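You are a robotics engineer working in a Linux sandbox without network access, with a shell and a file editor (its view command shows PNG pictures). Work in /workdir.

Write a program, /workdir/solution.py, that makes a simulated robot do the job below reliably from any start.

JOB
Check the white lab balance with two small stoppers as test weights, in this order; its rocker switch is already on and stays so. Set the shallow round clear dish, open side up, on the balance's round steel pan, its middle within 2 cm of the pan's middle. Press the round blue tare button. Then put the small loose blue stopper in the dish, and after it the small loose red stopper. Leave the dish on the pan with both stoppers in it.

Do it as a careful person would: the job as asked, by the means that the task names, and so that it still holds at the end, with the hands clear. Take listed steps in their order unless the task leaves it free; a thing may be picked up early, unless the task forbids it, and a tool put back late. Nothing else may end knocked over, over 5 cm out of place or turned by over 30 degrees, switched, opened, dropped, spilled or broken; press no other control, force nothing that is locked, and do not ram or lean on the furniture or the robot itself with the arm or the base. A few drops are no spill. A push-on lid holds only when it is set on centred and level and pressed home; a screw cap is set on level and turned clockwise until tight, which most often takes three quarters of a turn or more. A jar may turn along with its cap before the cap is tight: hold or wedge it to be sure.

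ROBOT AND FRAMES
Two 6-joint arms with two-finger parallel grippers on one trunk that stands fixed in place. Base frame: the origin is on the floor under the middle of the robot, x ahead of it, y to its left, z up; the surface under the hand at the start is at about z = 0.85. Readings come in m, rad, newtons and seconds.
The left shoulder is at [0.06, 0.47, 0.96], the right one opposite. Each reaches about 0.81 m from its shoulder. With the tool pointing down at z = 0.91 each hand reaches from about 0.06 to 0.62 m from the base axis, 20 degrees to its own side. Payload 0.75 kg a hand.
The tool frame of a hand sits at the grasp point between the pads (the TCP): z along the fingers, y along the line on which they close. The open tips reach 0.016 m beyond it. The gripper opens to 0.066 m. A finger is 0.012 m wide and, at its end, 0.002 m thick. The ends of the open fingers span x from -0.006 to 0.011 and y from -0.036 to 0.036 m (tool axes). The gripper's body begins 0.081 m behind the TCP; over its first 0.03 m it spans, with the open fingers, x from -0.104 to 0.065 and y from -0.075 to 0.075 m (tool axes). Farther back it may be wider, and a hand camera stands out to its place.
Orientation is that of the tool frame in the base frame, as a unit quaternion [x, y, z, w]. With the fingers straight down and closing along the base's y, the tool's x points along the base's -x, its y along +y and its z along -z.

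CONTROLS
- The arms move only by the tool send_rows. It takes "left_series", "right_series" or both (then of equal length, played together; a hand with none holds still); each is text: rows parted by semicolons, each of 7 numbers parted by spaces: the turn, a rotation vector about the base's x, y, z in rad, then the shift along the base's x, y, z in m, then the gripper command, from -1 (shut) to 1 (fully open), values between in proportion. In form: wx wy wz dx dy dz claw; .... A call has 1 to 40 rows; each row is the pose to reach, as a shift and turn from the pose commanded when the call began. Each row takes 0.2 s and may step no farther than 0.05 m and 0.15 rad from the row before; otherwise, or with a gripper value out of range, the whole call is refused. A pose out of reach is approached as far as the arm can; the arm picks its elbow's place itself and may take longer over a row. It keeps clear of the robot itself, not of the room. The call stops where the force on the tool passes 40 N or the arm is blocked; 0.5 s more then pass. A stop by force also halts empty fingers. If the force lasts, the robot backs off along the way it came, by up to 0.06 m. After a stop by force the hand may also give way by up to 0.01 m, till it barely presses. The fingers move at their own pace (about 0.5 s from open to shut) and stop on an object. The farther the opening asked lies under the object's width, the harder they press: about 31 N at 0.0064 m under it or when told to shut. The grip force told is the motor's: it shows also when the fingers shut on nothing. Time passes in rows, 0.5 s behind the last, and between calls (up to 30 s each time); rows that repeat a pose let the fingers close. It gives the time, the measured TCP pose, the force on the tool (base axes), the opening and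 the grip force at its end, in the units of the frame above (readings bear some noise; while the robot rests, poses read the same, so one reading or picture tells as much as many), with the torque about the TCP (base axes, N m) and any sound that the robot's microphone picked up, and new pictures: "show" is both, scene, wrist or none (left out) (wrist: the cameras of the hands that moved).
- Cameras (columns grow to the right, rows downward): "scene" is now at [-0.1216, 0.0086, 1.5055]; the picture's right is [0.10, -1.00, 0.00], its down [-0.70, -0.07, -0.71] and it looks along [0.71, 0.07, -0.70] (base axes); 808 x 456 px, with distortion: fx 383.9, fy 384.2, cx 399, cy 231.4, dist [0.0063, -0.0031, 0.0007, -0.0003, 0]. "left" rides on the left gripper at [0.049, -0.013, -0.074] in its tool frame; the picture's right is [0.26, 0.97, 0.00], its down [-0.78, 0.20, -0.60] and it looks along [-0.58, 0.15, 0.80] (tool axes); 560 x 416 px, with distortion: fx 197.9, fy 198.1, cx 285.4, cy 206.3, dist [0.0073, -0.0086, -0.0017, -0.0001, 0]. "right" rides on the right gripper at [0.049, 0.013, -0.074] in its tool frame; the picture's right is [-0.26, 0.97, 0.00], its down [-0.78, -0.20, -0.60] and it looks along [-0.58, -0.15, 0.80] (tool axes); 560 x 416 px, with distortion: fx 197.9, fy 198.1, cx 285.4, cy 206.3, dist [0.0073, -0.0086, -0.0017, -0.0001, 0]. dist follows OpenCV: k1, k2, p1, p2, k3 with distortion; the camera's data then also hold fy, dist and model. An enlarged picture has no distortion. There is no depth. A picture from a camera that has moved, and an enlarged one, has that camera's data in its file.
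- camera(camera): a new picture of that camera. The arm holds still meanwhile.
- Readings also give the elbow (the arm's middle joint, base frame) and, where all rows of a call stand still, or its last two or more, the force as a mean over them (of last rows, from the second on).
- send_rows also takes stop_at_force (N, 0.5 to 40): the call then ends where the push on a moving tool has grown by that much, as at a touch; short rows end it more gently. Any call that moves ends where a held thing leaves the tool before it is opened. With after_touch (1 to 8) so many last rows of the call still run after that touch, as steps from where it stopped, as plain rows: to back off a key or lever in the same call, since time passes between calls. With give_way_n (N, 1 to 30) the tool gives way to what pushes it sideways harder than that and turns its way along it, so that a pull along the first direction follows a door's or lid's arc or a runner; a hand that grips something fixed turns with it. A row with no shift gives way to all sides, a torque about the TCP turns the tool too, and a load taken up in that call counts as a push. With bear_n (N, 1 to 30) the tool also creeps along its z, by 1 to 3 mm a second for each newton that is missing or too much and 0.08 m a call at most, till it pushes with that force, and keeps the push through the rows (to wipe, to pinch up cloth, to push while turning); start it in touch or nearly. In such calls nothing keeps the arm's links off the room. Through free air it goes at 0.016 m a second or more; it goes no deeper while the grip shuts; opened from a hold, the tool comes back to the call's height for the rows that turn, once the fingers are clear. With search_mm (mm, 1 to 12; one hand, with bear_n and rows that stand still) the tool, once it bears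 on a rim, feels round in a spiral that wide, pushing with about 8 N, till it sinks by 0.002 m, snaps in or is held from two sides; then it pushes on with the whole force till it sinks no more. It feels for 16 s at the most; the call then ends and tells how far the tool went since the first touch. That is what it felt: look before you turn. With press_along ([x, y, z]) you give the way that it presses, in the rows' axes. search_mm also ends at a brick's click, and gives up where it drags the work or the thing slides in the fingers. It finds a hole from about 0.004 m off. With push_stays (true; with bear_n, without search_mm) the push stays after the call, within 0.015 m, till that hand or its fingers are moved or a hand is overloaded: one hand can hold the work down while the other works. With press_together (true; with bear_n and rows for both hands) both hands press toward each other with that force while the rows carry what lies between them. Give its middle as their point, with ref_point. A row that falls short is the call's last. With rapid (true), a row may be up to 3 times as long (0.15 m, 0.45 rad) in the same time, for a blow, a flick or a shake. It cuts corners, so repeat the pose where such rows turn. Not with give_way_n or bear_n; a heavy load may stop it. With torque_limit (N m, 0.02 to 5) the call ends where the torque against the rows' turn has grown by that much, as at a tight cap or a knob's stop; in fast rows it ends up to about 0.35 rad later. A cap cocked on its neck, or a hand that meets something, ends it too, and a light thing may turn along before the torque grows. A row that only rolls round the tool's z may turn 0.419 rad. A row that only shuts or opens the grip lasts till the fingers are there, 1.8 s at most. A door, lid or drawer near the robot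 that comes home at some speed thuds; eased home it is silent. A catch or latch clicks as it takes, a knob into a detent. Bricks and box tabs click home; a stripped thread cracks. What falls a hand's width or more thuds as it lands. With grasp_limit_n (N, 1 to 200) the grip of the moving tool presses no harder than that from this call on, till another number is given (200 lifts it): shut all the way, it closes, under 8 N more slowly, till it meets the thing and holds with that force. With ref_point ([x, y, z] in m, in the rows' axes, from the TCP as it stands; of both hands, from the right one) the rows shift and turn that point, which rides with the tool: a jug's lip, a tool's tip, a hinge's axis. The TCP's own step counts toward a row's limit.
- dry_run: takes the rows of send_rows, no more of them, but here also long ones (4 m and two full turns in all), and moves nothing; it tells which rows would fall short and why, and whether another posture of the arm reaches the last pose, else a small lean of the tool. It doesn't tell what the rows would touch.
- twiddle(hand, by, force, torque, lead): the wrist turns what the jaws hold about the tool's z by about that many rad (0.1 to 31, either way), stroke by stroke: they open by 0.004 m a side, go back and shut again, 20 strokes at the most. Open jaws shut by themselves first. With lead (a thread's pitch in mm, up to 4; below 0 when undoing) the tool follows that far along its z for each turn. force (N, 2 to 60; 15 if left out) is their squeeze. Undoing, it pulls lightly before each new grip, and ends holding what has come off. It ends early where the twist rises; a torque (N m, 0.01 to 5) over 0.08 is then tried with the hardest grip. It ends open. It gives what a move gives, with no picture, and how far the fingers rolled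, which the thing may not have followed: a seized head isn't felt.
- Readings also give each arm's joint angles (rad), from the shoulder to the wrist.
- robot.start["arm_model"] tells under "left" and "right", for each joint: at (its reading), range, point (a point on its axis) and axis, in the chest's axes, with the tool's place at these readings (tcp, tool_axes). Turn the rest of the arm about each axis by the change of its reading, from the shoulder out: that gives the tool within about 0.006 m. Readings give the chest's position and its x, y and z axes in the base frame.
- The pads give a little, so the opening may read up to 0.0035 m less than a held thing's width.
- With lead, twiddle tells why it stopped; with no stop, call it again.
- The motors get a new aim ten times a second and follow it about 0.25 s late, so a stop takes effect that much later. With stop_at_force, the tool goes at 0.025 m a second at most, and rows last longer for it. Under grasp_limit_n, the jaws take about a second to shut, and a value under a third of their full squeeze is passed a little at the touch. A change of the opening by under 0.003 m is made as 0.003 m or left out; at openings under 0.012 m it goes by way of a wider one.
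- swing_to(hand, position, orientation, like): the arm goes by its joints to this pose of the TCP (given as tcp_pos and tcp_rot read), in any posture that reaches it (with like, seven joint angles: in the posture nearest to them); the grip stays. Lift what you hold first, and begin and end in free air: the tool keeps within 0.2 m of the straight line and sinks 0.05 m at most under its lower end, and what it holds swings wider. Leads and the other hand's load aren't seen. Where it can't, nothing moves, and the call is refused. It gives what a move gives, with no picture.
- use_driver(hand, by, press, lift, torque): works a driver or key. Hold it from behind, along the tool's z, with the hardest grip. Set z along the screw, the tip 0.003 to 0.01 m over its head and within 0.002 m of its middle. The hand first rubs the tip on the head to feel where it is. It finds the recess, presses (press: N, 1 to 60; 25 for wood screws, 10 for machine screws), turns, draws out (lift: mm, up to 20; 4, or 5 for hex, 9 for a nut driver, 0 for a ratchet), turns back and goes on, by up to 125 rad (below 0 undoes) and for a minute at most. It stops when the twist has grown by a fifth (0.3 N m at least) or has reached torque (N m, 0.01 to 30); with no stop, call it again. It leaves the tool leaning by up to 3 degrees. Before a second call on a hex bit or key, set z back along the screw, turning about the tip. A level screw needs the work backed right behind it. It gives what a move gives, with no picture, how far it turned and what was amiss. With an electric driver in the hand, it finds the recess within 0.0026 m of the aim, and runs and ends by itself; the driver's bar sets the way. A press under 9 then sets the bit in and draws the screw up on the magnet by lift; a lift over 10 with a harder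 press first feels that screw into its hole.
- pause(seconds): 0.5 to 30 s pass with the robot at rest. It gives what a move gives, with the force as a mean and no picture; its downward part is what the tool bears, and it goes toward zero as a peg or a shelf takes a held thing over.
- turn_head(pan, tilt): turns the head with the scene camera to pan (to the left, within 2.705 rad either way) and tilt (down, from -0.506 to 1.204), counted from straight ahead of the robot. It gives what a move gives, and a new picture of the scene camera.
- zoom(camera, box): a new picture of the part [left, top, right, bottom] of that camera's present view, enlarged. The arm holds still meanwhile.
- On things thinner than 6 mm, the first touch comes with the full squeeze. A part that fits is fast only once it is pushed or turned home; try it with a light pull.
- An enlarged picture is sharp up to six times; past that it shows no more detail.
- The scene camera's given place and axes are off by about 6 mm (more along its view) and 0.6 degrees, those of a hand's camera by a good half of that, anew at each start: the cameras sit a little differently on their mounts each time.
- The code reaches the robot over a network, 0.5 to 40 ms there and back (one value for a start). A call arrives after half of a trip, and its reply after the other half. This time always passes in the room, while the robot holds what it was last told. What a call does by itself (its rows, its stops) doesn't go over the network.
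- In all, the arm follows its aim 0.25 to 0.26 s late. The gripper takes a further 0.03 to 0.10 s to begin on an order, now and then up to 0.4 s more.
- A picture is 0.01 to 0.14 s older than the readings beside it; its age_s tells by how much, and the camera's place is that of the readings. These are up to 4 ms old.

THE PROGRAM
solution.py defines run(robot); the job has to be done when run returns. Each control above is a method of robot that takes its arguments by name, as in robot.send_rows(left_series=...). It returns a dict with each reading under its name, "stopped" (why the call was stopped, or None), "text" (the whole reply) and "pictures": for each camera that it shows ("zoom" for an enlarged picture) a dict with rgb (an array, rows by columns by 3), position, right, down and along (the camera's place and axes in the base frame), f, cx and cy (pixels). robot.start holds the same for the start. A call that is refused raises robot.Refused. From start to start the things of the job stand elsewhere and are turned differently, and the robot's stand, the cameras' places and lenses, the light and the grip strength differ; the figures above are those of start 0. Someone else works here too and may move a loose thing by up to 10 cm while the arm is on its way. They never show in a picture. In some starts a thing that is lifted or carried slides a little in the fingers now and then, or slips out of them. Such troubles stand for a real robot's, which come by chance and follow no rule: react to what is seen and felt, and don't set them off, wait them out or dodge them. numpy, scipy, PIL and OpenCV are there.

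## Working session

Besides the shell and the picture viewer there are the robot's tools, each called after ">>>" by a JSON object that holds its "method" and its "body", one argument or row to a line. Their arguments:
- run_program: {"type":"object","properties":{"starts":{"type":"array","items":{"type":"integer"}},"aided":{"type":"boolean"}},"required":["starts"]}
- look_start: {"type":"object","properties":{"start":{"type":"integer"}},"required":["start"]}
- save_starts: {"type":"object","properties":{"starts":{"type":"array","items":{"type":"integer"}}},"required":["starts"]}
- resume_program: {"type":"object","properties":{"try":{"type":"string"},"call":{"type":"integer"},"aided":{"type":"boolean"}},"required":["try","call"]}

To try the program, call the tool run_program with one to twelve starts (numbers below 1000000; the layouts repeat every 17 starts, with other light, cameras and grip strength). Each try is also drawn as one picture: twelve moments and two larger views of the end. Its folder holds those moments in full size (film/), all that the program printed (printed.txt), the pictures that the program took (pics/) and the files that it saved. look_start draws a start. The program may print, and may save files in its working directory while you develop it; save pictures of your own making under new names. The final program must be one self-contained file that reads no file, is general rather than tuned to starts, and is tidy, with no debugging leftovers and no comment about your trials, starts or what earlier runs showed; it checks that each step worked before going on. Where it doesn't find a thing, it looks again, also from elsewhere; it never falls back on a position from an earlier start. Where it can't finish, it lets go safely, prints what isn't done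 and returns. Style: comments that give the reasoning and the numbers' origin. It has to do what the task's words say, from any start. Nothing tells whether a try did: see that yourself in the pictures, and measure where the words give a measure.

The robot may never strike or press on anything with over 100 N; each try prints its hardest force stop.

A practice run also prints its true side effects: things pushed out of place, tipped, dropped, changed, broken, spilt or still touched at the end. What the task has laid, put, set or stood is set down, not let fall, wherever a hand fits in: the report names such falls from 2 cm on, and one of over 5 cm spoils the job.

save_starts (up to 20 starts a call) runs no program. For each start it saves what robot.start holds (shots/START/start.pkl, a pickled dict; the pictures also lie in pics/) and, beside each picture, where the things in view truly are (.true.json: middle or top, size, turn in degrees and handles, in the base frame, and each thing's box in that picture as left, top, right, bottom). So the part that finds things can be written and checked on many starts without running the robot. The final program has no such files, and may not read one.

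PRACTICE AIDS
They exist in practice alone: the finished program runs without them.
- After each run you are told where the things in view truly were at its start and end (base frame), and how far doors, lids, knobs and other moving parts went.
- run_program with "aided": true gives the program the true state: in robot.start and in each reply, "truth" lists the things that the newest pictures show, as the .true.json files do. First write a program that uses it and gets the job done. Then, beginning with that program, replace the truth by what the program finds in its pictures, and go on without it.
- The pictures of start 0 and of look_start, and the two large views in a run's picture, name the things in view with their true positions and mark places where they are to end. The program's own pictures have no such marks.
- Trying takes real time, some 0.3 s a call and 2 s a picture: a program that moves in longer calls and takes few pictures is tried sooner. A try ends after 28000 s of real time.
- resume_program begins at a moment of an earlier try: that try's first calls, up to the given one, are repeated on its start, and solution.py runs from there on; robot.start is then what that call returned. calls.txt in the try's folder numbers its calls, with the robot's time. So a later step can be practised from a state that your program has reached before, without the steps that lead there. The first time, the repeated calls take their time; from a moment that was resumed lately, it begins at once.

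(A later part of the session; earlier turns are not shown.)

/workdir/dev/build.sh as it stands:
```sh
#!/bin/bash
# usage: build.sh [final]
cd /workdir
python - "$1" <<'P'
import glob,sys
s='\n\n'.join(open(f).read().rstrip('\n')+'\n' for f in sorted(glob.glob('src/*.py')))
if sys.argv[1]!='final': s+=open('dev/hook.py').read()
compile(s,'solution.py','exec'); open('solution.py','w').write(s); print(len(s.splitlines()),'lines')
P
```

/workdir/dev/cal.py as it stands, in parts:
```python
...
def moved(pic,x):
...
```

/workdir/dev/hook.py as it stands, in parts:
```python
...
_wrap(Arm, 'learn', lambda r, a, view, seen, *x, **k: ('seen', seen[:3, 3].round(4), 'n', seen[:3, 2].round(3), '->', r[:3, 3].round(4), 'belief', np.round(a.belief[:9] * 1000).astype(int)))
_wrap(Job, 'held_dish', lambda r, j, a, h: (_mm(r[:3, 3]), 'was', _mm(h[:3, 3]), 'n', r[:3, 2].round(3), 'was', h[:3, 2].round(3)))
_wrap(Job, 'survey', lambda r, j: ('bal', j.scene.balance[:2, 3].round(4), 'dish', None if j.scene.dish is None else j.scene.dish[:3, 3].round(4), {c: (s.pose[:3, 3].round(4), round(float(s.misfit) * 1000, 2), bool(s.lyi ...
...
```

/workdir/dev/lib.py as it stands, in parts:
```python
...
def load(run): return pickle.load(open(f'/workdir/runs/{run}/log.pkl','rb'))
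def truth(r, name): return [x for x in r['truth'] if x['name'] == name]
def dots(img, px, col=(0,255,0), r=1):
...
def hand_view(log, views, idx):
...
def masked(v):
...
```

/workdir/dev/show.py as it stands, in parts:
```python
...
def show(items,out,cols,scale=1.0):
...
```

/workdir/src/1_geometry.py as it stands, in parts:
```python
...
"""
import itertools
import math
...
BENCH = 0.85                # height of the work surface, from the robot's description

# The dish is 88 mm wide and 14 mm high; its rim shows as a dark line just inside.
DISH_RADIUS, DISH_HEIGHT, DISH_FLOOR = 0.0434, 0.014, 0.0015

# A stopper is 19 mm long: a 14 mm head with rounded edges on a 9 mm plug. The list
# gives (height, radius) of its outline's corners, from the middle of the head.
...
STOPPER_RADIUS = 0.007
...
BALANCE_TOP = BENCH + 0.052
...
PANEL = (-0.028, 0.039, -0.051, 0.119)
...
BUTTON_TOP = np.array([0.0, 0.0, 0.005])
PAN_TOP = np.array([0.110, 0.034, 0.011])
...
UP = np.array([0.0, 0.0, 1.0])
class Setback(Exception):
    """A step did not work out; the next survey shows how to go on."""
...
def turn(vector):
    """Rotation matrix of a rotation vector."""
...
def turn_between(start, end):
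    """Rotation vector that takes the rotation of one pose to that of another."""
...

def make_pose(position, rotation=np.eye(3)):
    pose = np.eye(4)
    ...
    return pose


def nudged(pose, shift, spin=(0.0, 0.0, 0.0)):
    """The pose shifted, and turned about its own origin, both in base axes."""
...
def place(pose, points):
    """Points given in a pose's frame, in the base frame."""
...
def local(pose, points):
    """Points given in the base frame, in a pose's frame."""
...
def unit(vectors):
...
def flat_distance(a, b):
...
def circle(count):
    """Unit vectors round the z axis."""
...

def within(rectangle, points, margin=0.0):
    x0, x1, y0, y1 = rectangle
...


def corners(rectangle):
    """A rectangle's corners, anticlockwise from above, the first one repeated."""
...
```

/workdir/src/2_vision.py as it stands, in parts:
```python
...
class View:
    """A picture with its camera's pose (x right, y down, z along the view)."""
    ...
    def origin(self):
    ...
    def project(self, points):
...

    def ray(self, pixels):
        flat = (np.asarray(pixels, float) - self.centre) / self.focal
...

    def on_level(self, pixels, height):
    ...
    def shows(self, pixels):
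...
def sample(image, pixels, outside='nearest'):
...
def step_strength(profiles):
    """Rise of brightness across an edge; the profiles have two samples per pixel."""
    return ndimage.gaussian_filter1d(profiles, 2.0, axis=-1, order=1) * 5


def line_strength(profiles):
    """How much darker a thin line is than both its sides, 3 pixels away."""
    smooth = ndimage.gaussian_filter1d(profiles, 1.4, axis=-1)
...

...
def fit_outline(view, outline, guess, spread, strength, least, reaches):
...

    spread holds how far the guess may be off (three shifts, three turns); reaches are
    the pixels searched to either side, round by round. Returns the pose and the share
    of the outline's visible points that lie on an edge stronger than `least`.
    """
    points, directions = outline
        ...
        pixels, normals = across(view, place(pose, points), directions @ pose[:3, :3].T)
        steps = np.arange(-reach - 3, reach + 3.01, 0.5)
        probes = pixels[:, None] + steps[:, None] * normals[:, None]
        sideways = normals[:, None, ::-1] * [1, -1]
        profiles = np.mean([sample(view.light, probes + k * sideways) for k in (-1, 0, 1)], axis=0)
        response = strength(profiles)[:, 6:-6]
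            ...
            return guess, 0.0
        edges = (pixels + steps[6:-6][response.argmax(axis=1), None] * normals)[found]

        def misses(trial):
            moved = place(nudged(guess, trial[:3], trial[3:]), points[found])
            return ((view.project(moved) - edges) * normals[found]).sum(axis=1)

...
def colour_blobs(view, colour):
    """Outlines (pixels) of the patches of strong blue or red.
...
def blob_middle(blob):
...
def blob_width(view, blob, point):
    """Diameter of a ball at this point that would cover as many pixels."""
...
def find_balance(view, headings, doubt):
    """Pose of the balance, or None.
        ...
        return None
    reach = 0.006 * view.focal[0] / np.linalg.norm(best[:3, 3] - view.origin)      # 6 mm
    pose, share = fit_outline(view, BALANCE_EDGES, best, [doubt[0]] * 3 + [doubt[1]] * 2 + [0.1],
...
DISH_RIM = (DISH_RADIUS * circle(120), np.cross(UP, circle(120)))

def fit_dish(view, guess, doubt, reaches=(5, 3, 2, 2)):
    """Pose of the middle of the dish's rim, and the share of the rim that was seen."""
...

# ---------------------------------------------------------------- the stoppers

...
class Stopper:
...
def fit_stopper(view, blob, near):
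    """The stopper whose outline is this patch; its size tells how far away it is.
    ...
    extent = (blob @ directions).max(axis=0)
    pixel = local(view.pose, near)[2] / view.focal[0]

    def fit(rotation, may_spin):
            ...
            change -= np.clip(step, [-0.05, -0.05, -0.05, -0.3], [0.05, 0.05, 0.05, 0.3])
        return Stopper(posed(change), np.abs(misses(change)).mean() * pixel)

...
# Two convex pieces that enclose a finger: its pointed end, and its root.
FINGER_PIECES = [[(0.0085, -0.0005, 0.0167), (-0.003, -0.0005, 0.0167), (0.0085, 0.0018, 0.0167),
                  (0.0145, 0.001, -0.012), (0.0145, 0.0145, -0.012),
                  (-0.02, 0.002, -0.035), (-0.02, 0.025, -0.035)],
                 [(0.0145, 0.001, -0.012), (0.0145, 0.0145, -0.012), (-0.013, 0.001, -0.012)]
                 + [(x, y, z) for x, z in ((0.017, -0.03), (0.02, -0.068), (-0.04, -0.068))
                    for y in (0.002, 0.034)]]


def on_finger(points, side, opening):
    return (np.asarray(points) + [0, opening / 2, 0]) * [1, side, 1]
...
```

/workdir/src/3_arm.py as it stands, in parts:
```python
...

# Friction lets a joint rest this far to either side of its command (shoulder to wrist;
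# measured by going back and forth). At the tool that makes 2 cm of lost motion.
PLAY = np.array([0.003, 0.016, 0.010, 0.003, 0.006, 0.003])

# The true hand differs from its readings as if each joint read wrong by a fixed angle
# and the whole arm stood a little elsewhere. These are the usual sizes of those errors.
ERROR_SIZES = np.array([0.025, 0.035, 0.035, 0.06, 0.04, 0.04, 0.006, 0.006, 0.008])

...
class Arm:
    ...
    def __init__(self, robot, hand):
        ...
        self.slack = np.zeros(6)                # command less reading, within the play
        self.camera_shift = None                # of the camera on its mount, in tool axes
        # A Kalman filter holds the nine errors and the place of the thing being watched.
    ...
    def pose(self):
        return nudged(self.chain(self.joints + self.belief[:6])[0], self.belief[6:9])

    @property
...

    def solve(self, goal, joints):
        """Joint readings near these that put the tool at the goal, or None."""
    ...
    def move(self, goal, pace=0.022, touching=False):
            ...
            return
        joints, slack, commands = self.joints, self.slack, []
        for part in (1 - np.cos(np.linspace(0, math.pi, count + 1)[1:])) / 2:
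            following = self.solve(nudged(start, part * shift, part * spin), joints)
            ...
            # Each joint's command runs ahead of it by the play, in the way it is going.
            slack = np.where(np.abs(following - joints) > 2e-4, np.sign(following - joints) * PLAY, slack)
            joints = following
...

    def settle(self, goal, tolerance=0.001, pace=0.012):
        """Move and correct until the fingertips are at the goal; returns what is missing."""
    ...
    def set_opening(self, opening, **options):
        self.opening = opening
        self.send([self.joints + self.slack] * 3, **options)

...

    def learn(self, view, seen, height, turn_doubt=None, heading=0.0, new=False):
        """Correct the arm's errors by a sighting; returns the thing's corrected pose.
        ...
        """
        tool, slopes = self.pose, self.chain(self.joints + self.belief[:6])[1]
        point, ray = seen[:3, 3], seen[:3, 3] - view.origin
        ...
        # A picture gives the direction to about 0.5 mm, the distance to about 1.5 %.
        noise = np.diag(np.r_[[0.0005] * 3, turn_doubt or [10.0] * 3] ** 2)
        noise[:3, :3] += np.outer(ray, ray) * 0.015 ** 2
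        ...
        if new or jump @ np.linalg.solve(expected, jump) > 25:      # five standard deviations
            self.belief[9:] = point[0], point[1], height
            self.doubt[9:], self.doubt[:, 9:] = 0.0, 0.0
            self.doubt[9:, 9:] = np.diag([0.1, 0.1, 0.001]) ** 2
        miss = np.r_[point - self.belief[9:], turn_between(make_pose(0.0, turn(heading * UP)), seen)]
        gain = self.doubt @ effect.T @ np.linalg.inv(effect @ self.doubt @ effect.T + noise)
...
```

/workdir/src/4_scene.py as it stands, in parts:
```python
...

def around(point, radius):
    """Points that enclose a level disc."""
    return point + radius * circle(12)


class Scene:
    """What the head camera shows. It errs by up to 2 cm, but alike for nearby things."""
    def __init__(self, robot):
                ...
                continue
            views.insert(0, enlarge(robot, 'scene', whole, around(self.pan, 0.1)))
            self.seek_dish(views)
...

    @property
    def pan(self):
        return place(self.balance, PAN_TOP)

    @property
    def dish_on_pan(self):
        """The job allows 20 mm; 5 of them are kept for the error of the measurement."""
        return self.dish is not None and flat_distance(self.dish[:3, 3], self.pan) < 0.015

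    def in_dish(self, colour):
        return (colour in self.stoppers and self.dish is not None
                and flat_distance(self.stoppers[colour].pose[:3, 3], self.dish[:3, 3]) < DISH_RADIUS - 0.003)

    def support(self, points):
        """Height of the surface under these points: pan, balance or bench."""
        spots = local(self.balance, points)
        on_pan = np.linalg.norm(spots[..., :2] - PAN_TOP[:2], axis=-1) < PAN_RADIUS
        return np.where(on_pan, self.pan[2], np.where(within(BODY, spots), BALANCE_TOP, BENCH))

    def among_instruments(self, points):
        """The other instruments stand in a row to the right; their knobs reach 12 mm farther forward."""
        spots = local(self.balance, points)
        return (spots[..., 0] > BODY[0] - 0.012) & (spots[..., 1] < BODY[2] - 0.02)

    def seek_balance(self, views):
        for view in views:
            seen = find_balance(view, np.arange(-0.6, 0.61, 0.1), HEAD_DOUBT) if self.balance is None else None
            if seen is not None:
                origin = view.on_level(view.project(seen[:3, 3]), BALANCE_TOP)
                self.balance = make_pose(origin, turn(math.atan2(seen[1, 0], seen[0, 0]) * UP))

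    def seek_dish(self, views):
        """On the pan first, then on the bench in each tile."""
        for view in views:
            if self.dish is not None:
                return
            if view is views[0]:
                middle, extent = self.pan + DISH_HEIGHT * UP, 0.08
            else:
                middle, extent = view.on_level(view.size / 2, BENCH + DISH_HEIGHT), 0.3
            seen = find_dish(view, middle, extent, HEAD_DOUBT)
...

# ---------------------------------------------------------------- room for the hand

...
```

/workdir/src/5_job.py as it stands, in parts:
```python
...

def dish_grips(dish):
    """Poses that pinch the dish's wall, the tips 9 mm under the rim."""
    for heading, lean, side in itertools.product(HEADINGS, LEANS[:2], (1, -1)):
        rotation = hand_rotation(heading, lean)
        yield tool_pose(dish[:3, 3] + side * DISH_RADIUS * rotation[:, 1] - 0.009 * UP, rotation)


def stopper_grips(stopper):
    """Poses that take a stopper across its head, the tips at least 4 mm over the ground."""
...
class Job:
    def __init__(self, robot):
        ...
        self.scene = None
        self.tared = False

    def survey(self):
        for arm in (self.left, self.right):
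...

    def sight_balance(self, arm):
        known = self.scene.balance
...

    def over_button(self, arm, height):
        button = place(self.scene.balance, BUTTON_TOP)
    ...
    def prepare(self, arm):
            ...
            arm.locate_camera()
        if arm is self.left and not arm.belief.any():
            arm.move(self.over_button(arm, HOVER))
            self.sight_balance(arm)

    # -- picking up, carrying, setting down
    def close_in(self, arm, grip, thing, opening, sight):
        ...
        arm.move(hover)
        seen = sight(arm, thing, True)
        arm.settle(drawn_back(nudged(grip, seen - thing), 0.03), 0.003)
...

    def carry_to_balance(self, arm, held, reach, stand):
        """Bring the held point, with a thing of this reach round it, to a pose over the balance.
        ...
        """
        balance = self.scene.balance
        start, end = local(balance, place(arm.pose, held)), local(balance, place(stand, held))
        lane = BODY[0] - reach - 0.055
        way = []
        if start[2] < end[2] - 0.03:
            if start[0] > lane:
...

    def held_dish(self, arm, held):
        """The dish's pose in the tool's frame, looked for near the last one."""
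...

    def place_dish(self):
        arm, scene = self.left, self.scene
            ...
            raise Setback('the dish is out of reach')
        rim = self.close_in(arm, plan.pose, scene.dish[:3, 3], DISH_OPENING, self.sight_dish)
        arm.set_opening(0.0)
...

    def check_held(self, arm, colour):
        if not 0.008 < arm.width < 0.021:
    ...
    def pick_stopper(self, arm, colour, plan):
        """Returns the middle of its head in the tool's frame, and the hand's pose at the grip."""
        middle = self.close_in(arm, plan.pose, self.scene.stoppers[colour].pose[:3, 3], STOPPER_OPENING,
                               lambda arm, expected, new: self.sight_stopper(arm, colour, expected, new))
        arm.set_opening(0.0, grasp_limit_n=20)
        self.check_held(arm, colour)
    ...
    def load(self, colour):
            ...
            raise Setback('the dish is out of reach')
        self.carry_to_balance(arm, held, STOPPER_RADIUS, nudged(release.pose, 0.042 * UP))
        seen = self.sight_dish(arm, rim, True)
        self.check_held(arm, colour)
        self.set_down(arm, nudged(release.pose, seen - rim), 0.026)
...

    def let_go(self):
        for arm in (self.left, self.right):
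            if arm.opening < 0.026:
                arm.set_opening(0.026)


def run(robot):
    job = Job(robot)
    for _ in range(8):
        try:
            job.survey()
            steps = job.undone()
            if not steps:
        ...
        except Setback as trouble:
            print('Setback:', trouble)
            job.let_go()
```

```bash
cd /workdir; python - <<'E'
s=open('src/2_vision.py').read()
def cut(s,a,b): return s[s.index(a):s.index(b)]
s=s.replace('''    """Rise of brightness across an edge; the profiles have two samples per pixel."""''','''    """Rise of brightness across an edge; the profiles have two samples per grain."""''')
s=s.replace("than both its sides, 3 pixels away.","than both its sides, 3 grains away.")
s=s.replace('''    spread holds how far the guess may be off (three shifts, three turns); reaches are
    the pixels searched to either side, round by round. Returns the pose and the share
    of the outline's visible points that lie on an edge stronger than `least`.
''','''    spread holds how far the guess may be off (three shifts, three turns). reaches are
    the grains searched to either side, round by round; a grain is a pixel, or half a
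    millimetre where that is more. Returns the pose and the share of the outline's
    visible points that lie on an edge stronger than `least`.
''')
s=s.replace('''        steps = np.arange(-reach - 3, reach + 3.01, 0.5)
        probes = pixels[:, None] + steps[:, None] * normals[:, None]
        sideways = normals[:, None, ::-1] * [1, -1]
''','''        grains = np.maximum(1.0, 0.0005 * view.scale(place(pose, points)))[:, None]
        steps = np.arange(-reach - 3, reach + 3.01, 0.5)
        probes = pixels[:, None] + steps[:, None] * (grains * normals)[:, None]
        sideways = normals[:, None, ::-1] * [1, -1]
''')
s=s.replace("response.argmax(axis=1), None] * normals)[found]","response.argmax(axis=1), None] * grains * normals)[found]")
s=s.replace("return ((view.project(moved) - edges) * normals[found]).sum(axis=1)","return ((view.project(moved) - edges) * (normals / grains)[found]).sum(axis=1)")
s=s.replace('''    def ray(self, pixels):''','''    def scale(self, points):
        """Pixels per metre at these points."""
        return self.focal[0] / np.maximum(local(self.pose, points)[..., 2], 0.01)

    def ray(self, pixels):''')
s=s.replace("reach = 0.006 * view.focal[0] / np.linalg.norm(best[:3, 3] - view.origin)      # 6 mm","reach = min(12, 0.006 * view.scale(best[:3, 3]))        # 6 mm")
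s=s.replace("pixel = local(view.pose, near)[2] / view.focal[0]\n","\n").replace("np.abs(misses(change)).mean() * pixel)","np.abs(misses(change)).mean() / view.scale(near))").replace("\n    \n","\n")
s=s.replace(cut(s,'def fit_dish','# ---------------------------------------------------------------- the stoppers'),'''def likely_rims(view, guess, extent):
    """The three best places for the rim, in the guess's plane and within `extent` of it."""
    cell = 0.001
    rim = round(DISH_RADIUS / cell)
    half = round(extent / cell)
    steps = np.arange(-half - rim, half + rim + 1) * cell
    grid = place(guess, np.stack(np.broadcast_arrays(steps[:, None], steps, 0.0), axis=-1))
    pixels = view.project(grid)
    blur = max(0.7, 0.3 * cell * view.scale(guess[:3, 3]))
    flat = sample(cv2.GaussianBlur(view.light, (0, 0), blur), pixels)
    lines = cv2.morphologyEx(flat, cv2.MORPH_BLACKHAT, np.ones((5, 5), np.uint8))
    # In its own plane the rim is a circle of known size. Each point of it votes with
    # its darkness, capped so that a few black marks cannot outvote a whole faint ring,
    # less that of the ground 5 mm inside, so that busy areas score nothing.
    lines = np.minimum(cv2.dilate(lines, np.ones((2, 2), np.uint8)), 0.2) * view.shows(pixels)
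    kernel = np.zeros((2 * rim + 1, 2 * rim + 1), np.float32)
    for radius, sign in ((rim, 1), (rim - 5, -1)):
        np.add.at(kernel, tuple(np.round(rim + radius * circle(360)[:, :2]).astype(int).T), sign / 360)
    votes = cv2.filter2D(lines.astype(np.float32), -1, kernel)[rim:-rim, rim:-rim]
    for _ in range(3):
        row, column = np.unravel_index(votes.argmax(), votes.shape)
        yield make_pose(grid[row + rim, column + rim], guess[:3, :3])
        cv2.circle(votes, (int(column), int(row)), 4, -1.0, -1)


def find_dish(view, guesses, extent, doubt):
    """Pose of the middle of the dish's rim, or None. The likeliest guesses come first."""
    spread = [doubt[0]] * 3 + [doubt[1]] * 2 + [0.001]
    best, best_share = None, 0.6
    for guess in guesses:
        for start in likely_rims(view, guess, extent):
            pose, share = fit_outline(view, DISH_RIM, start, spread, line_strength, 0.06, (5, 3, 2, 2))
            if share > best_share:
                best, best_share = pose, share
        if best_share > 0.8:
            break
    return best


''')
s=s.replace(cut(s,'FINGER_PIECES = ','def on_finger'),'''FINGER_PIECES = [[(0.0085, -0.0005, 0.0167), (-0.003, -0.0005, 0.0167), (0.0085, 0.0018, 0.0167),
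                  (0.019, 0.002, -0.035), (0.019, 0.0245, -0.035), (-0.02, 0.002, -0.035), (-0.02, 0.0245, -0.035)],
                 [(x, y, z) for x, z in ((0.017, -0.03), (0.028, -0.06), (-0.04, -0.06), (-0.02, -0.03))
                  for y in (0.002, 0.029)]]


''')
open('src/2_vision.py','w').write(s)
E
cat > /tmp/t2.py <<'E'
exec(open('dev/lib.py').read())
log,views=load('005_start5'); items=[]
_fo=fit_outline
def fit_outline(*a):
    r=_fo(*a); SH.append(round(r[1],2)); return r
for idx,P in ((14,[0.306,0.2014,0.8642]),(16,[0.3021,0.2038,0.864]),(22,[0.3012,0.2039,0.8641+0.026]),(32,[0.303,0.2036,0.864]),(44,[0.365,0.145,0.864]),(47,[0.365,0.145,0.864]),(53,[0.365,0.147,0.887]),(57,[0.515,0.268,0.966])):
    v,tool,w=hand_view(log,views,idx); im=masked(v); SH=[]; t=time.time()
    p=find_dish(v,[make_pose(P)],0.03,(0.006,0.05))
    if p is None: print(idx,None,SH); items.append((str(idx),im)); continue
    print(idx,p[:3,3],p[:3,2],SH,'in tool',local(tool,p[:3,3]),tool[:3,:3].T@p[:3,2],round(time.time()-t,2))
    dots(im,v.project(place(p,DISH_RIM[0]))[::2],(0,255,0),1); items.append((str(idx),im))
show(items,'/tmp/a.png',4,0.9)
for run in ['003_start1','003_start5','003_start8','003_start13','004_start5','004_start12']:
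    log=load(run); D=np.array(truth(log[0][1],'petri dish')[0]['centre'])
    for t,r in log:
        if t in('zoom wide','wide1'):
            v=View(r['pictures']['zoom']); SH=[]; t0=time.time()
            p=find_dish(v,[make_pose(v.on_level(v.size/2,0.864))],0.3,(0.01,0.02))
            print(run,None if p is None else ((p[:3,3]-D).round(4),p[:3,2]),SH,round(time.time()-t0,2))
    for t,r in log:
        if 'fingers' in t or t=='cal':
            pass
E
python /tmp/t2.py
```

```text
14 [0.3074 0.1989 0.8651] [-0.0176  0.044   0.9989] [np.float64(0.79), np.float64(0.86), np.float64(0.86)] in tool [-0.0104 -0.0516  0.1019] [-0.3092  0.0248 -0.9507] 0.03
16 [0.3028 0.2031 0.8613] [-0.0123  0.037   0.9992] [np.float64(0.86), np.float64(0.82), np.float64(0.82)] in tool [-0.0015 -0.0423  0.0384] [-0.3077  0.0262 -0.9511] 0.02
22 [0.3032 0.2065 0.8923] [-0.0231  0.0104  0.9997] [np.float64(0.84), np.float64(0.79), np.float64(0.87)] in tool [-0.0017 -0.0398  0.0067] [-0.3109 -0.006  -0.9504] 0.02
32 [0.3024 0.2035 0.8622] [-0.0195  0.036   0.9992] [np.float64(0.82), np.float64(0.88), np.float64(0.84)] in tool [-0.0037 -0.0577  0.1026] [-0.3103  0.0159 -0.9505] 0.02
44 [0.3645 0.145  0.863 ] [-0.0202  0.0273  0.9994] [np.float64(0.85), np.float64(0.86), np.float64(0.81)] in tool [-0.0041 -0.0514  0.0954] [-0.3103  0.0078 -0.9506] 0.02
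47 [0.3636 0.1461 0.8636] [-0.0154  0.0138  0.9998] [np.float64(0.83), np.float64(0.84), np.float64(0.86)] in tool [-0.0013 -0.045   0.0354] [-0.3204 -0.0012 -0.9473] 0.02
53 [0.3663 0.1493 0.8891] [-0.0095 -0.0226  0.9997] [np.float64(0.9), np.float64(0.79), np.float64(0.71)] in tool [-0.0013 -0.0402  0.0077] [-0.3313 -0.0253 -0.9432] 0.02
57 None [np.float64(0.45), np.float64(0.51), np.float64(0.46)]
003_start1 (array([ 0.0076, -0.0022,  0.008 ]), array([-0.0118, -0.0049,  0.9999])) [np.float64(1.0), np.float64(1.0), np.float64(1.0)] 0.09
003_start5 (array([0.0014, 0.0055, 0.0084]), array([-0.0131, -0.0069,  0.9999])) [np.float64(1.0), np.float64(1.0), np.float64(0.38)] 0.07
003_start8 (array([0.0035, 0.014 , 0.0137]), array([-0.0156, -0.0115,  0.9998])) [np.float64(0.98), np.float64(0.98), np.float64(0.98)] 0.06
003_start13 (array([ 0.0112, -0.0039,  0.0003]), array([-0.0123, -0.0043,  0.9999])) [np.float64(0.99), np.float64(0.99), np.float64(0.98)] 0.06
004_start5 (array([0.0014, 0.0054, 0.0087]), array([-0.0117, -0.009 ,  0.9999])) [np.float64(0.99), np.float64(1.0), np.float64(0.32)] 0.06
004_start12 (array([0.0015, 0.0006, 0.005 ]), array([ 0.    , -0.0057,  1.    ])) [np.float64(1.0), np.float64(0.24), np.float64(0.33)] 0.07
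```

View /tmp/a.png

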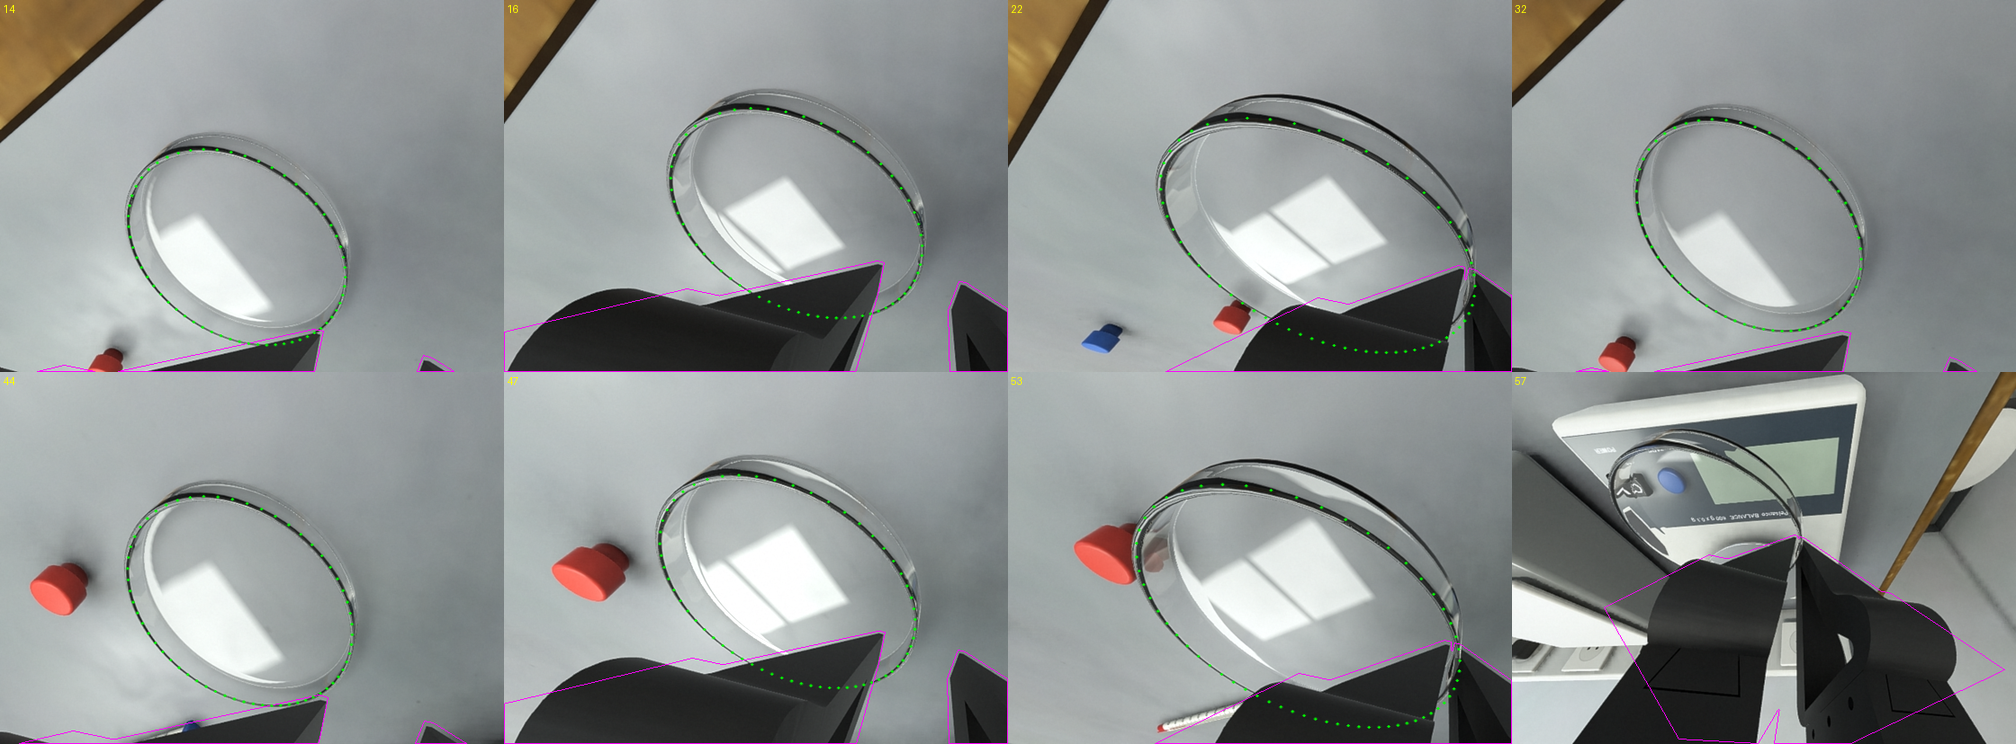

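```bash
cd /workdir; cat > /tmp/t2.py <<'E'
exec(open('dev/lib.py').read())
log,views=load('005_start5')
def rel(idx,P):
    v,tool,w=hand_view(log,views,idx); p=find_dish(v,[make_pose(P)],0.03,(0.006,0.05))
    raw=View(log[idx][2]['pictures']['zoom']).pose
    return raw[:3,:3]@local(v.pose,p[:3,3]),raw[:3,3]
for a,b,P in ((14,16,[0.304,0.203,0.864]),(44,47,[0.365,0.145,0.864])):
    s1,c1=rel(a,P); s2,c2=rel(b,P); print(np.linalg.norm(c1-c2)/np.linalg.norm(s1-s2),c1-c2,s2-s1)
for run in ['004_start5','004_start12']:
    log=load(run); D=np.array(truth(log[0][1],'petri dish')[0]['centre']); S=[];C=[]
    for t,r in log:
        if t.startswith('dishz'):
            v=View(r['pictures']['zoom']); p=find_dish(v,[make_pose(np.r_[D[:2],0.866],turn([-0.08*(run[-1]=='2'),0,0]))],0.03,(0.006,0.05))
            S.append(p[:3,3]-v.origin);C.append(v.origin)
    print(np.linalg.norm(C[0]-C[1])/np.linalg.norm(S[0]-S[1]),C[0]-C[1],S[1]-S[0])
E
python /tmp/t2.py
```

```text
0.9831960841939311 [-0.0169  0.0261  0.0557] [-0.0185  0.0237  0.0575]
0.993922921940353 [-0.0112  0.0207  0.0561] [-0.0127  0.0179  0.0571]
0.9687842180505744 [-0.0006 -0.0006  0.041 ] [-0.0023 -0.0036  0.0421]
0.9836398302826752 [-0.0006  0.0007  0.0405] [0.0004 0.0023 0.0411]
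```

```bash
cd /workdir; python - <<'E'
def cut(s,a,b): return s[s.index(a):s.index(b)]
s=open('src/1_geometry.py').read()
s=s.replace(cut(s,"# The dish is 88","# A stopper is 19"),'''# The dish is 88 mm wide and 14 mm high. What shows of it is a dark line 1 mm under the
# rim, in the middle of the wall; here that line counts as the rim.
DISH_RADIUS, DISH_HEIGHT, DISH_FLOOR = 0.0428, 0.013, 0.0015

''')
s=s.replace('''def make_pose''','''def righting(normal):
    """Rotation vector that takes this direction to the vertical."""
    return unit(np.cross(normal, UP)) * math.acos(min(1.0, normal[2]))


def make_pose''')
s=s.replace('''def within(''','''def around(point, radius):
    """Points that enclose a level disc."""
    return point + radius * circle(12)


def within(''')
open('src/1_geometry.py','w').write(s)

s=open('src/3_arm.py').read()
s=s.replace(cut(s,"# Friction lets","# The true hand"),'''# Friction lets a joint rest this far to either side of its command (shoulder to wrist;
# measured by going back and forth). At the tool that makes 2 cm of lost motion.
PLAY = np.array([0.004, 0.02, 0.011, 0.005, 0.008, 0.007])
# A joint's turn that shifts the fingertips by about 1 mm; smaller ones are not chased.
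FINE = np.array([0.002, 0.002, 0.002, 0.006, 0.003, 0.015])

''')
s=s.replace("slack = np.where(np.abs(following - joints) > 2e-4, np.sign(following - joints) * PLAY, slack)","slack = np.clip(slack + 2 * PLAY * (following - joints) / FINE, -PLAY, PLAY)")
s=s.replace('''        return nudged(self.chain(self.joints + self.belief[:6])[0], self.belief[6:9])
''','''        return self.pose_at(self.joints)
''')
s=s.replace('''    def solve(self''','''    def pose_at(self, joints):
        return nudged(self.chain(joints + self.belief[:6])[0], self.belief[6:9])

    def solve(self''')
s=s.replace("def settle(self, goal, tolerance=0.001, pace=0.012):","def settle(self, goal, tolerance=0.0015, pace=0.012):")
s=s.replace('''    @property
    def read_pose''','''    @property
    def holding(self):
        """Told to shut, empty fingers read under 0.5 mm; on the dish's wall they read over 2."""
        return self.opening == 0 and self.width > 0.0012

    @property
    def read_pose''')
s=s.replace('''        self.camera_shift = None ''','''        self.trail = []                         # poses passed since the last grip
        self.camera_shift = None ''')
s=s.replace('''        joints, slack, commands = self.joints, self.slack, []
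''','''        self.trail.append(start)
        joints, slack, commands = self.joints, self.slack, []
''')
s=s.replace('''        self.opening = opening
        self.send(''','''        self.opening, self.trail = opening, []
        self.send(''')
s=s.replace(cut(s,"    def learn(self","        tool, slopes = self.pose"),'''    def learn(self, view, seen, known, new, turn_doubt=(10.0, 10.0, 10.0)):
        """Correct the arm's errors by a sighting; returns the thing's corrected pose.

        seen is the pose that the view shows. Of the known pose only the height counts,
        and the rotation within turn_doubt (about x, y, z). The thing's place is compared
        with its last sighting, unless it is new or has been moved.
        """
''')
s=s.replace("turn_doubt or [10.0] * 3]","turn_doubt]")
s=s.replace("point[0], point[1], height\n","point[0], point[1], known[2, 3]\n")
s=s.replace("np.diag([0.1, 0.1, 0.001]) ** 2","np.diag([0.1, 0.1, 0.001 if known[2, 3] < BALANCE_TOP + 0.001 else 0.006]) ** 2")
s=s.replace("turn_between(make_pose(0.0, turn(heading * UP)), seen)]","turn_between(known, seen)]")
open('src/3_arm.py','w').write(s)

s=open('src/4_scene.py').read()
s=s.replace(cut(s,"def around(","class Scene"),"")
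s=s.replace("around(self.pan, 0.1)))","around(place(self.balance, [0.06, PAN_TOP[1], 0.0]), 0.14)))")
s=s.replace(cut(s,"    def seek_dish","# ---------------------------------------------------------------- room"),'''    def at_rest(self, view, pose, underside):
        """The pose moved along the line of sight until its underside meets what is below."""
        places = view.on_level(view.project(pose[:3, 3]), np.arange(BENCH + 0.12, BENCH, -0.0005)[:, None])
        points = places[:, None] + underside @ pose[:3, :3].T
        return make_pose(places[(points[..., 2] <= self.support(points)).any(axis=1).argmax()], pose[:3, :3])

    def seek_dish(self, views):
        """Level on the balance, level on the bench, or else aslant as after a slip."""
        middle = place(self.balance, [0.06, PAN_TOP[1], PAN_TOP[2] + DISH_HEIGHT])
        searches = [(views[0], [make_pose(middle)], 0.13)]
        searches += [(view, [make_pose(view.on_level(view.size / 2, BENCH + DISH_HEIGHT))], 0.3) for view in views[1:]]
        searches += [(views[0], [make_pose(middle, turn(slant * axis)) for slant in (0.12, 0.24, 0.36)
                                 for axis in circle(8)], 0.15)]
        underside = np.vstack([around(-DISH_HEIGHT * UP, radius) for radius in (0.02, 0.038)])
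        for view, guesses, extent in searches:
            seen = find_dish(view, guesses, extent, HEAD_DOUBT) if self.dish is None else None
            if seen is not None:
                slant = -righting(seen[:3, 2])
                pose = make_pose(seen[:3, 3], turn(slant * (np.linalg.norm(slant) > 0.06)))
                self.dish = self.at_rest(view, pose, underside)

    def seek_stopper(self, views, colour):
        """The patch that best has a stopper's size and outline and is no part of an instrument."""
        if colour in self.stoppers:
            return
        found = []
        for view in views:
            button = view.project(place(self.balance, BUTTON_TOP))
            for blob in colour_blobs(view, colour):
                sighted = make_pose(view.origin + view.ray(blob_middle(blob)))
                point = self.at_rest(view, sighted, np.array([-0.011 * UP]))[:3, 3]
                if (self.among_instruments(point - [0.02, 0, 0]) or not 0.012 < blob_width(view, blob, point) < 0.021
                        or cv2.pointPolygonTest(blob, tuple(button), True) > -1):
                    continue
                stopper = fit_stopper(view, blob, point)
                underside = np.array([-stopper.depth * stopper.pose[2, :3]])
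                found.append(Stopper(self.at_rest(view, stopper.pose, underside), stopper.misfit))
        best = min(found, key=lambda stopper: stopper.misfit, default=None)
        if best is not None and best.misfit < 0.0005:
            self.stoppers[colour] = best


''')
open('src/4_scene.py','w').write(s)

s=open('src/5_job.py').read()
s=s.replace(cut(s,"def dish_grips","def stopper_grips"),'''def dish_grips(dish):
    """Poses that pinch the dish's wall, the tips 4 mm over its floor."""
    for heading, lean, side in itertools.product(HEADINGS, LEANS[:2], (1, -1)):
        rotation = hand_rotation(heading, lean)
        yield dish @ tool_pose(side * DISH_RADIUS * rotation[:, 1] + (DISH_FLOOR + 0.004 - DISH_HEIGHT) * UP, rotation)


''')
s=s.replace("        self.tared = False\n\n    def survey","        self.fix = None             # the left arm's joints and the balance from its tool, when last seen\n        self.tared = False\n\n    def survey")
s=s.replace(cut(s,"    def sight_balance","    def over_button"),'''    @property
    def balance(self):
        """Where the left arm finds the balance, whatever it has learnt about itself since."""
        joints, from_tool = self.fix
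        return self.left.pose_at(joints) @ from_tool

    def sight_balance(self):
        arm, known = self.left, self.scene.balance
        view = arm.look(place(known, corners(np.add(PANEL, [-0.04, 0.04, -0.04, 0.04]))))
        headings = math.atan2(known[1, 0], known[0, 0]) + np.arange(-0.21, 0.22, 0.07)
        seen = find_balance(view, headings, (0.015, 0.07))
        if seen is None:
            raise Setback('the hand\\'s camera does not show the balance')
        pose = arm.learn(view, seen, known, True, (0.006, 0.006, 0.02))
        self.fix = arm.joints, np.linalg.inv(arm.pose) @ pose

    def sight_dish(self, arm, expected, new):
        view = arm.look(around(expected[:3, 3], DISH_RADIUS + 0.03))
        sight_line = unit(expected[:3, 3] - view.origin)
        guesses = [nudged(expected, farther * sight_line) for farther in (0.0, -0.007, 0.007, -0.014, 0.014)]
        seen = find_dish(view, guesses, 0.035, (0.006, 0.04))
        if seen is None:
            raise Setback('the dish is not where it was')
        return arm.learn(view, seen, expected, new, (0.04, 0.04, 10.0))[:3, 3]

    def sight_stopper(self, colour, arm, expected, new):
        view = arm.look(around(expected[:3, 3], 0.045 if new else 0.02))
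        distance = np.linalg.norm(expected[:3, 3] - view.origin)
        found = []
        for blob in colour_blobs(view, colour):
            point = view.origin + distance * view.ray(blob_middle(blob))
            if 0.012 < blob_width(view, blob, point) < 0.023 and view.shows(blob).all():
                found.append(fit_stopper(view, blob, point))
        best = min(found, key=lambda stopper: stopper.misfit, default=None)
        if best is None or best.misfit > 0.0005:
            raise Setback(f'the {colour} stopper is not where it was')
        return arm.learn(view, best.pose, expected, new)[:3, 3]

    def sight_held_dish(self, arm, held):
        """The dish's pose in the tool's frame: it may have slid or swung between the pads."""
        if not arm.holding:
            raise Setback('the dish is not in the hand')
        view = arm.look(around(place(arm.pose, held[:3, 3]), DISH_RADIUS + 0.015))
        pinch = make_pose(TIP - 0.004 * UP)
        guesses = [arm.pose @ nudged(pinch, 0.0, [0.0, swing, 0.0]) @ np.linalg.inv(pinch) @ held
                   for swing in (0.0, -0.1, 0.1, -0.2, 0.2, -0.35, 0.35)]
        seen = find_dish(view, guesses, 0.012, (0.004, 0.05))
        return held if seen is None else np.linalg.inv(arm.pose) @ seen

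''')
s=s.replace('''        if arm is self.left and not arm.belief.any():
            arm.move(self.over_button(arm, HOVER))
            self.sight_balance(arm)
''','''        if arm is self.left and self.fix is None:
            arm.move(self.over_button(arm, HOVER))
            self.sight_balance()
''')
s=s.replace(cut(s,"        seen = sight(arm, thing, True)","    def carry_to_balance"),'''        first = sight(arm, thing, True) - thing[:3, 3]
        arm.settle(drawn_back(nudged(grip, first), 0.03), 0.004)
        shift = sight(arm, nudged(thing, first), False) - thing[:3, 3]
        if flat_distance(shift, first) > 0.015:
            raise Setback('the thing was moved')
        if arm.settle(nudged(grip, shift), pace=0.006) > 0.004:
            raise Setback('the fingers met something on their way down')
        return nudged(thing, shift)

''')
s=s.replace("        balance = self.scene.balance\n        start, end","        balance = self.balance\n        start, end")
s=s.replace("        if start[2] < end[2] - 0.03:","        if start[2] < end[2] - 0.04:")
s=s.replace(cut(s,"    def held_dish","    def place_dish"),"")
s=s.replace(cut(s,"        rim = self.close_in(arm, plan.pose, scene.dish","    def check_held"),'''        dish = self.close_in(arm, plan.pose, scene.dish, DISH_OPENING, self.sight_dish)
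        arm.set_opening(0.0, grasp_limit_n=200)
        held = np.linalg.inv(arm.pose) @ dish
        arm.move(nudged(arm.pose, LIFT * UP), pace=0.008)
        held = self.sight_held_dish(arm, held)
        self.carry_to_balance(arm, held[:3, 3], DISH_RADIUS, self.dish_over_pan(held, 0.022))
        held = self.sight_held_dish(arm, held)
        self.set_down(arm, self.dish_over_pan(held, 0.0), 0.016)

    def dish_over_pan(self, held, height):
        """The hand's pose that holds the dish over the pan's middle, as level as the arm's reach allows."""
        rim = place(self.balance, PAN_TOP) + (DISH_HEIGHT + height) * UP
        natural = hand_rotation(self.left.heading_to(rim), LEANS[0])
        for part in (1.0, 0.5, 0.0):
            rotation = turn(part * righting(natural @ held[:3, 2])) @ natural
            pose = make_pose(rim - rotation @ held[:3, 3], rotation)
            if self.left.margin(pose) > 0:
                return pose
        raise Setback('the pan is out of reach')

    def press_tare(self):
        arm = self.left
        self.prepare(arm)
        arm.opening = 0.0
        arm.move(self.over_button(arm, HOVER))
        rotation = self.over_button(arm, 0.0)[:3, :3]
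        # The leaning tips touch with their rear edge, which lies 4.5 mm behind their middle.
        aim = BUTTON_TOP + 0.003 * unit(rotation[:, 2] * [1, 1, 0]) @ self.scene.balance[:3, :3]
        for height, tolerance in ((0.04, 0.004), (0.009, 0.0015)):
            self.sight_balance()
            arm.settle(tool_pose(place(self.balance, aim) + height * UP, rotation), tolerance, pace=0.008)
        held_back = arm.push_down(0.028)
        arm.move(nudged(arm.pose, 0.04 * UP), pace=0.008)
        if held_back < 0.01:
            raise Setback('the tare button was not felt')
        self.tared = True

''')
s=s.replace('''        middle = self.close_in(arm, plan.pose, self.scene.stoppers[colour].pose[:3, 3], STOPPER_OPENING,
                               lambda arm, expected, new: self.sight_stopper(arm, colour, expected, new))
''','''        middle = self.close_in(arm, plan.pose, self.scene.stoppers[colour].pose, STOPPER_OPENING,
                               functools.partial(self.sight_stopper, colour))[:3, 3]
''')
s=s.replace('''        self.carry_to_balance(arm, held, STOPPER_RADIUS, nudged(release.pose, 0.042 * UP))
        seen = self.sight_dish(arm, rim, True)
''','''        shift = self.balance[:3, 3] - scene.balance[:3, 3]
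        self.carry_to_balance(arm, held, STOPPER_RADIUS, nudged(release.pose, shift + 0.04 * UP))
        seen = self.sight_dish(arm, nudged(scene.dish, shift), True)
''')
s=s.replace(cut(s,"    def let_go","def run"),'''    def let_go(self):
        """Take whatever is still held back the way it came, and set it down where it was."""
        for arm in (self.left, self.right):
            if arm.holding:
                origin, *way = arm.trail or [arm.pose]
                for pose in way[::-1]:
                    if pose[2, 3] > origin[2, 3] + 0.015:
                        arm.move(pose)
                self.set_down(arm, origin, arm.width + 0.014)


''')
s=s.replace('''        try:
            job.survey()''','''        try:
            job.let_go()
            job.survey()''').replace('''            print('Setback:', trouble)
            job.let_go()
''','''            print('Setback:', trouble)
''')
open('src/5_job.py','w').write(s)
s=open('src/1_geometry.py').read().replace("import itertools","import functools\nimport itertools"); open('src/1_geometry.py','w').write(s)
s=open('dev/hook.py').read().replace("'held_dish'","'sight_held_dish'"); open('dev/hook.py','w').write(s)
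E
dev/build.sh
```

```text
1274 lines
```

>>> {"method": "run_program", "body": {
  "starts": [5],
  "aided": true
}}

```text
start 5: the program ran to its end; ended at 150 s after 113 calls; force stops 0; side effects: none; picture: runs/006_start5/film.png
truly, at the start (base frame, m): petri dish middle [0.304, 0.208, 0.857], turned 37.0 degrees; balance pan top [0.62, 0.26, 0.913], turned -90.0 degrees; balance tare button middle [0.51, 0.226, 0.904], slid to -0.0 (shut 0.0, open 0.002); spare stopper middle [0.305, -0.041, 0.859], turned 165.0 degrees; spare stopper middle [0.325, 0.09, 0.859], turned -77.0 degrees; glass thermometer middle [0.41, -0.005, 0.854], turned 0.0 degrees; hotplate stir dial middle [0.488, -0.055, 0.9], turned to 0.0 degrees (shut 0.0, open 180.0); hotplate heat dial middle [0.488, 0.035, 0.9], turned to 270.0 degrees (shut 270.0, open 0.0); block heater power switch middle [0.477, -0.184, 0.878], turned to -9.0 degrees (shut -9.0, open 9.0); balance power switch middle [0.51, 0.195, 0.903], turned to 9.0 degrees (shut -9.0, open 9.0); block heater timer button middle [0.477, -0.228, 0.878], slid to -0.0 (shut 0.0, open 0.002); block heater temperature dial middle [0.468, -0.308, 0.883], turned to 0.0 degrees (shut 0.0, open 110.0); hotplate middle [0.63, -0.01, 0.9], turned -90.0 degrees; lab balance middle [0.585, 0.26, 0.878], turned -90.0 degrees; balance pan middle [0.62, 0.26, 0.907], turned -90.0 degrees; block heater middle [0.57, -0.25, 0.91], turned -90.0 degrees
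truly, at the end (base frame, m): petri dish middle [0.622, 0.258, 0.92], turned 54.0 degrees; balance pan top [0.62, 0.26, 0.913], turned -90.0 degrees; balance tare button middle [0.51, 0.226, 0.904], slid to -0.0 (shut 0.0, open 0.002); spare stopper middle [0.639, 0.252, 0.926], turned -155.0 degrees; spare stopper middle [0.608, 0.262, 0.926], turned -156.0 degrees; colorimeter filter dial middle [0.514, -0.516, 0.921], turned to 0.0 degrees (shut 0.0, open 110.0); colorimeter read button middle [0.51, -0.461, 0.912], slid to -0.0 (shut 0.0, open 0.002); colorimeter zero button middle [0.51, -0.423, 0.912], slid to -0.0 (shut 0.0, open 0.002); colorimeter power switch middle [0.478, -0.52, 0.881], turned to -9.0 degrees (shut -9.0, open 9.0); block heater temperature dial middle [0.468, -0.308, 0.883], turned to 0.0 degrees (shut 0.0, open 110.0); vortex mixer mode dial middle [0.477, -0.648, 0.883], turned to 50.0 degrees (shut 0.0, open 100.0); colorimeter lid middle [0.619, -0.435, 0.96], turned to -0.0 degrees (shut 0.0, open 100.0); cream colorimeter middle [0.575, -0.475, 0.88], turned -90.0 degrees; vortex mixer speed dial middle [0.477, -0.703, 0.883], turned to 0.0 degrees (shut 0.0, open 140.0); vortex mixer cup middle [0.577, -0.675, 0.951], slid to -0.0 (shut 0.0, open 0.003); block heater timer button middle [0.477, -0.228, 0.878], slid to -0.0 (shut 0.0, open 0.002)
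truly, parts that move: balance tare button slides from 0 (shut) to 2 (open) mm: -0 at the start, -0 to 2.5 on the way, -0 at the end; hotplate stir dial turns from 0 (shut) to 180 (open) degrees: 0 at the start, 0 to 0 on the way, 0 at the end; hotplate heat dial turns from 270 (shut) to 0 (open) degrees: 270 at the start, 270 to 270 on the way, 270 at the end; block heater power switch turns from -9 (shut) to 9 (open) degrees: -9 at the start, -9 to -9 on the way, -9 at the end; balance power switch turns from -9 (shut) to 9 (open) degrees: 9 at the start, 9 to 9 on the way, 9 at the end; block heater timer button slides from 0 (shut) to 2 (open) mm: -0 at the start, -0 to -0 on the way, -0 at the end; block heater temperature dial turns from 0 (shut) to 110 (open) degrees: 0 at the start, 0 to 0 on the way, 0 at the end; colorimeter lid turns from 0 (shut) to 100 (open) degrees: -0 at the start, -0 to -0 on the way, -0 at the end
Done.
```

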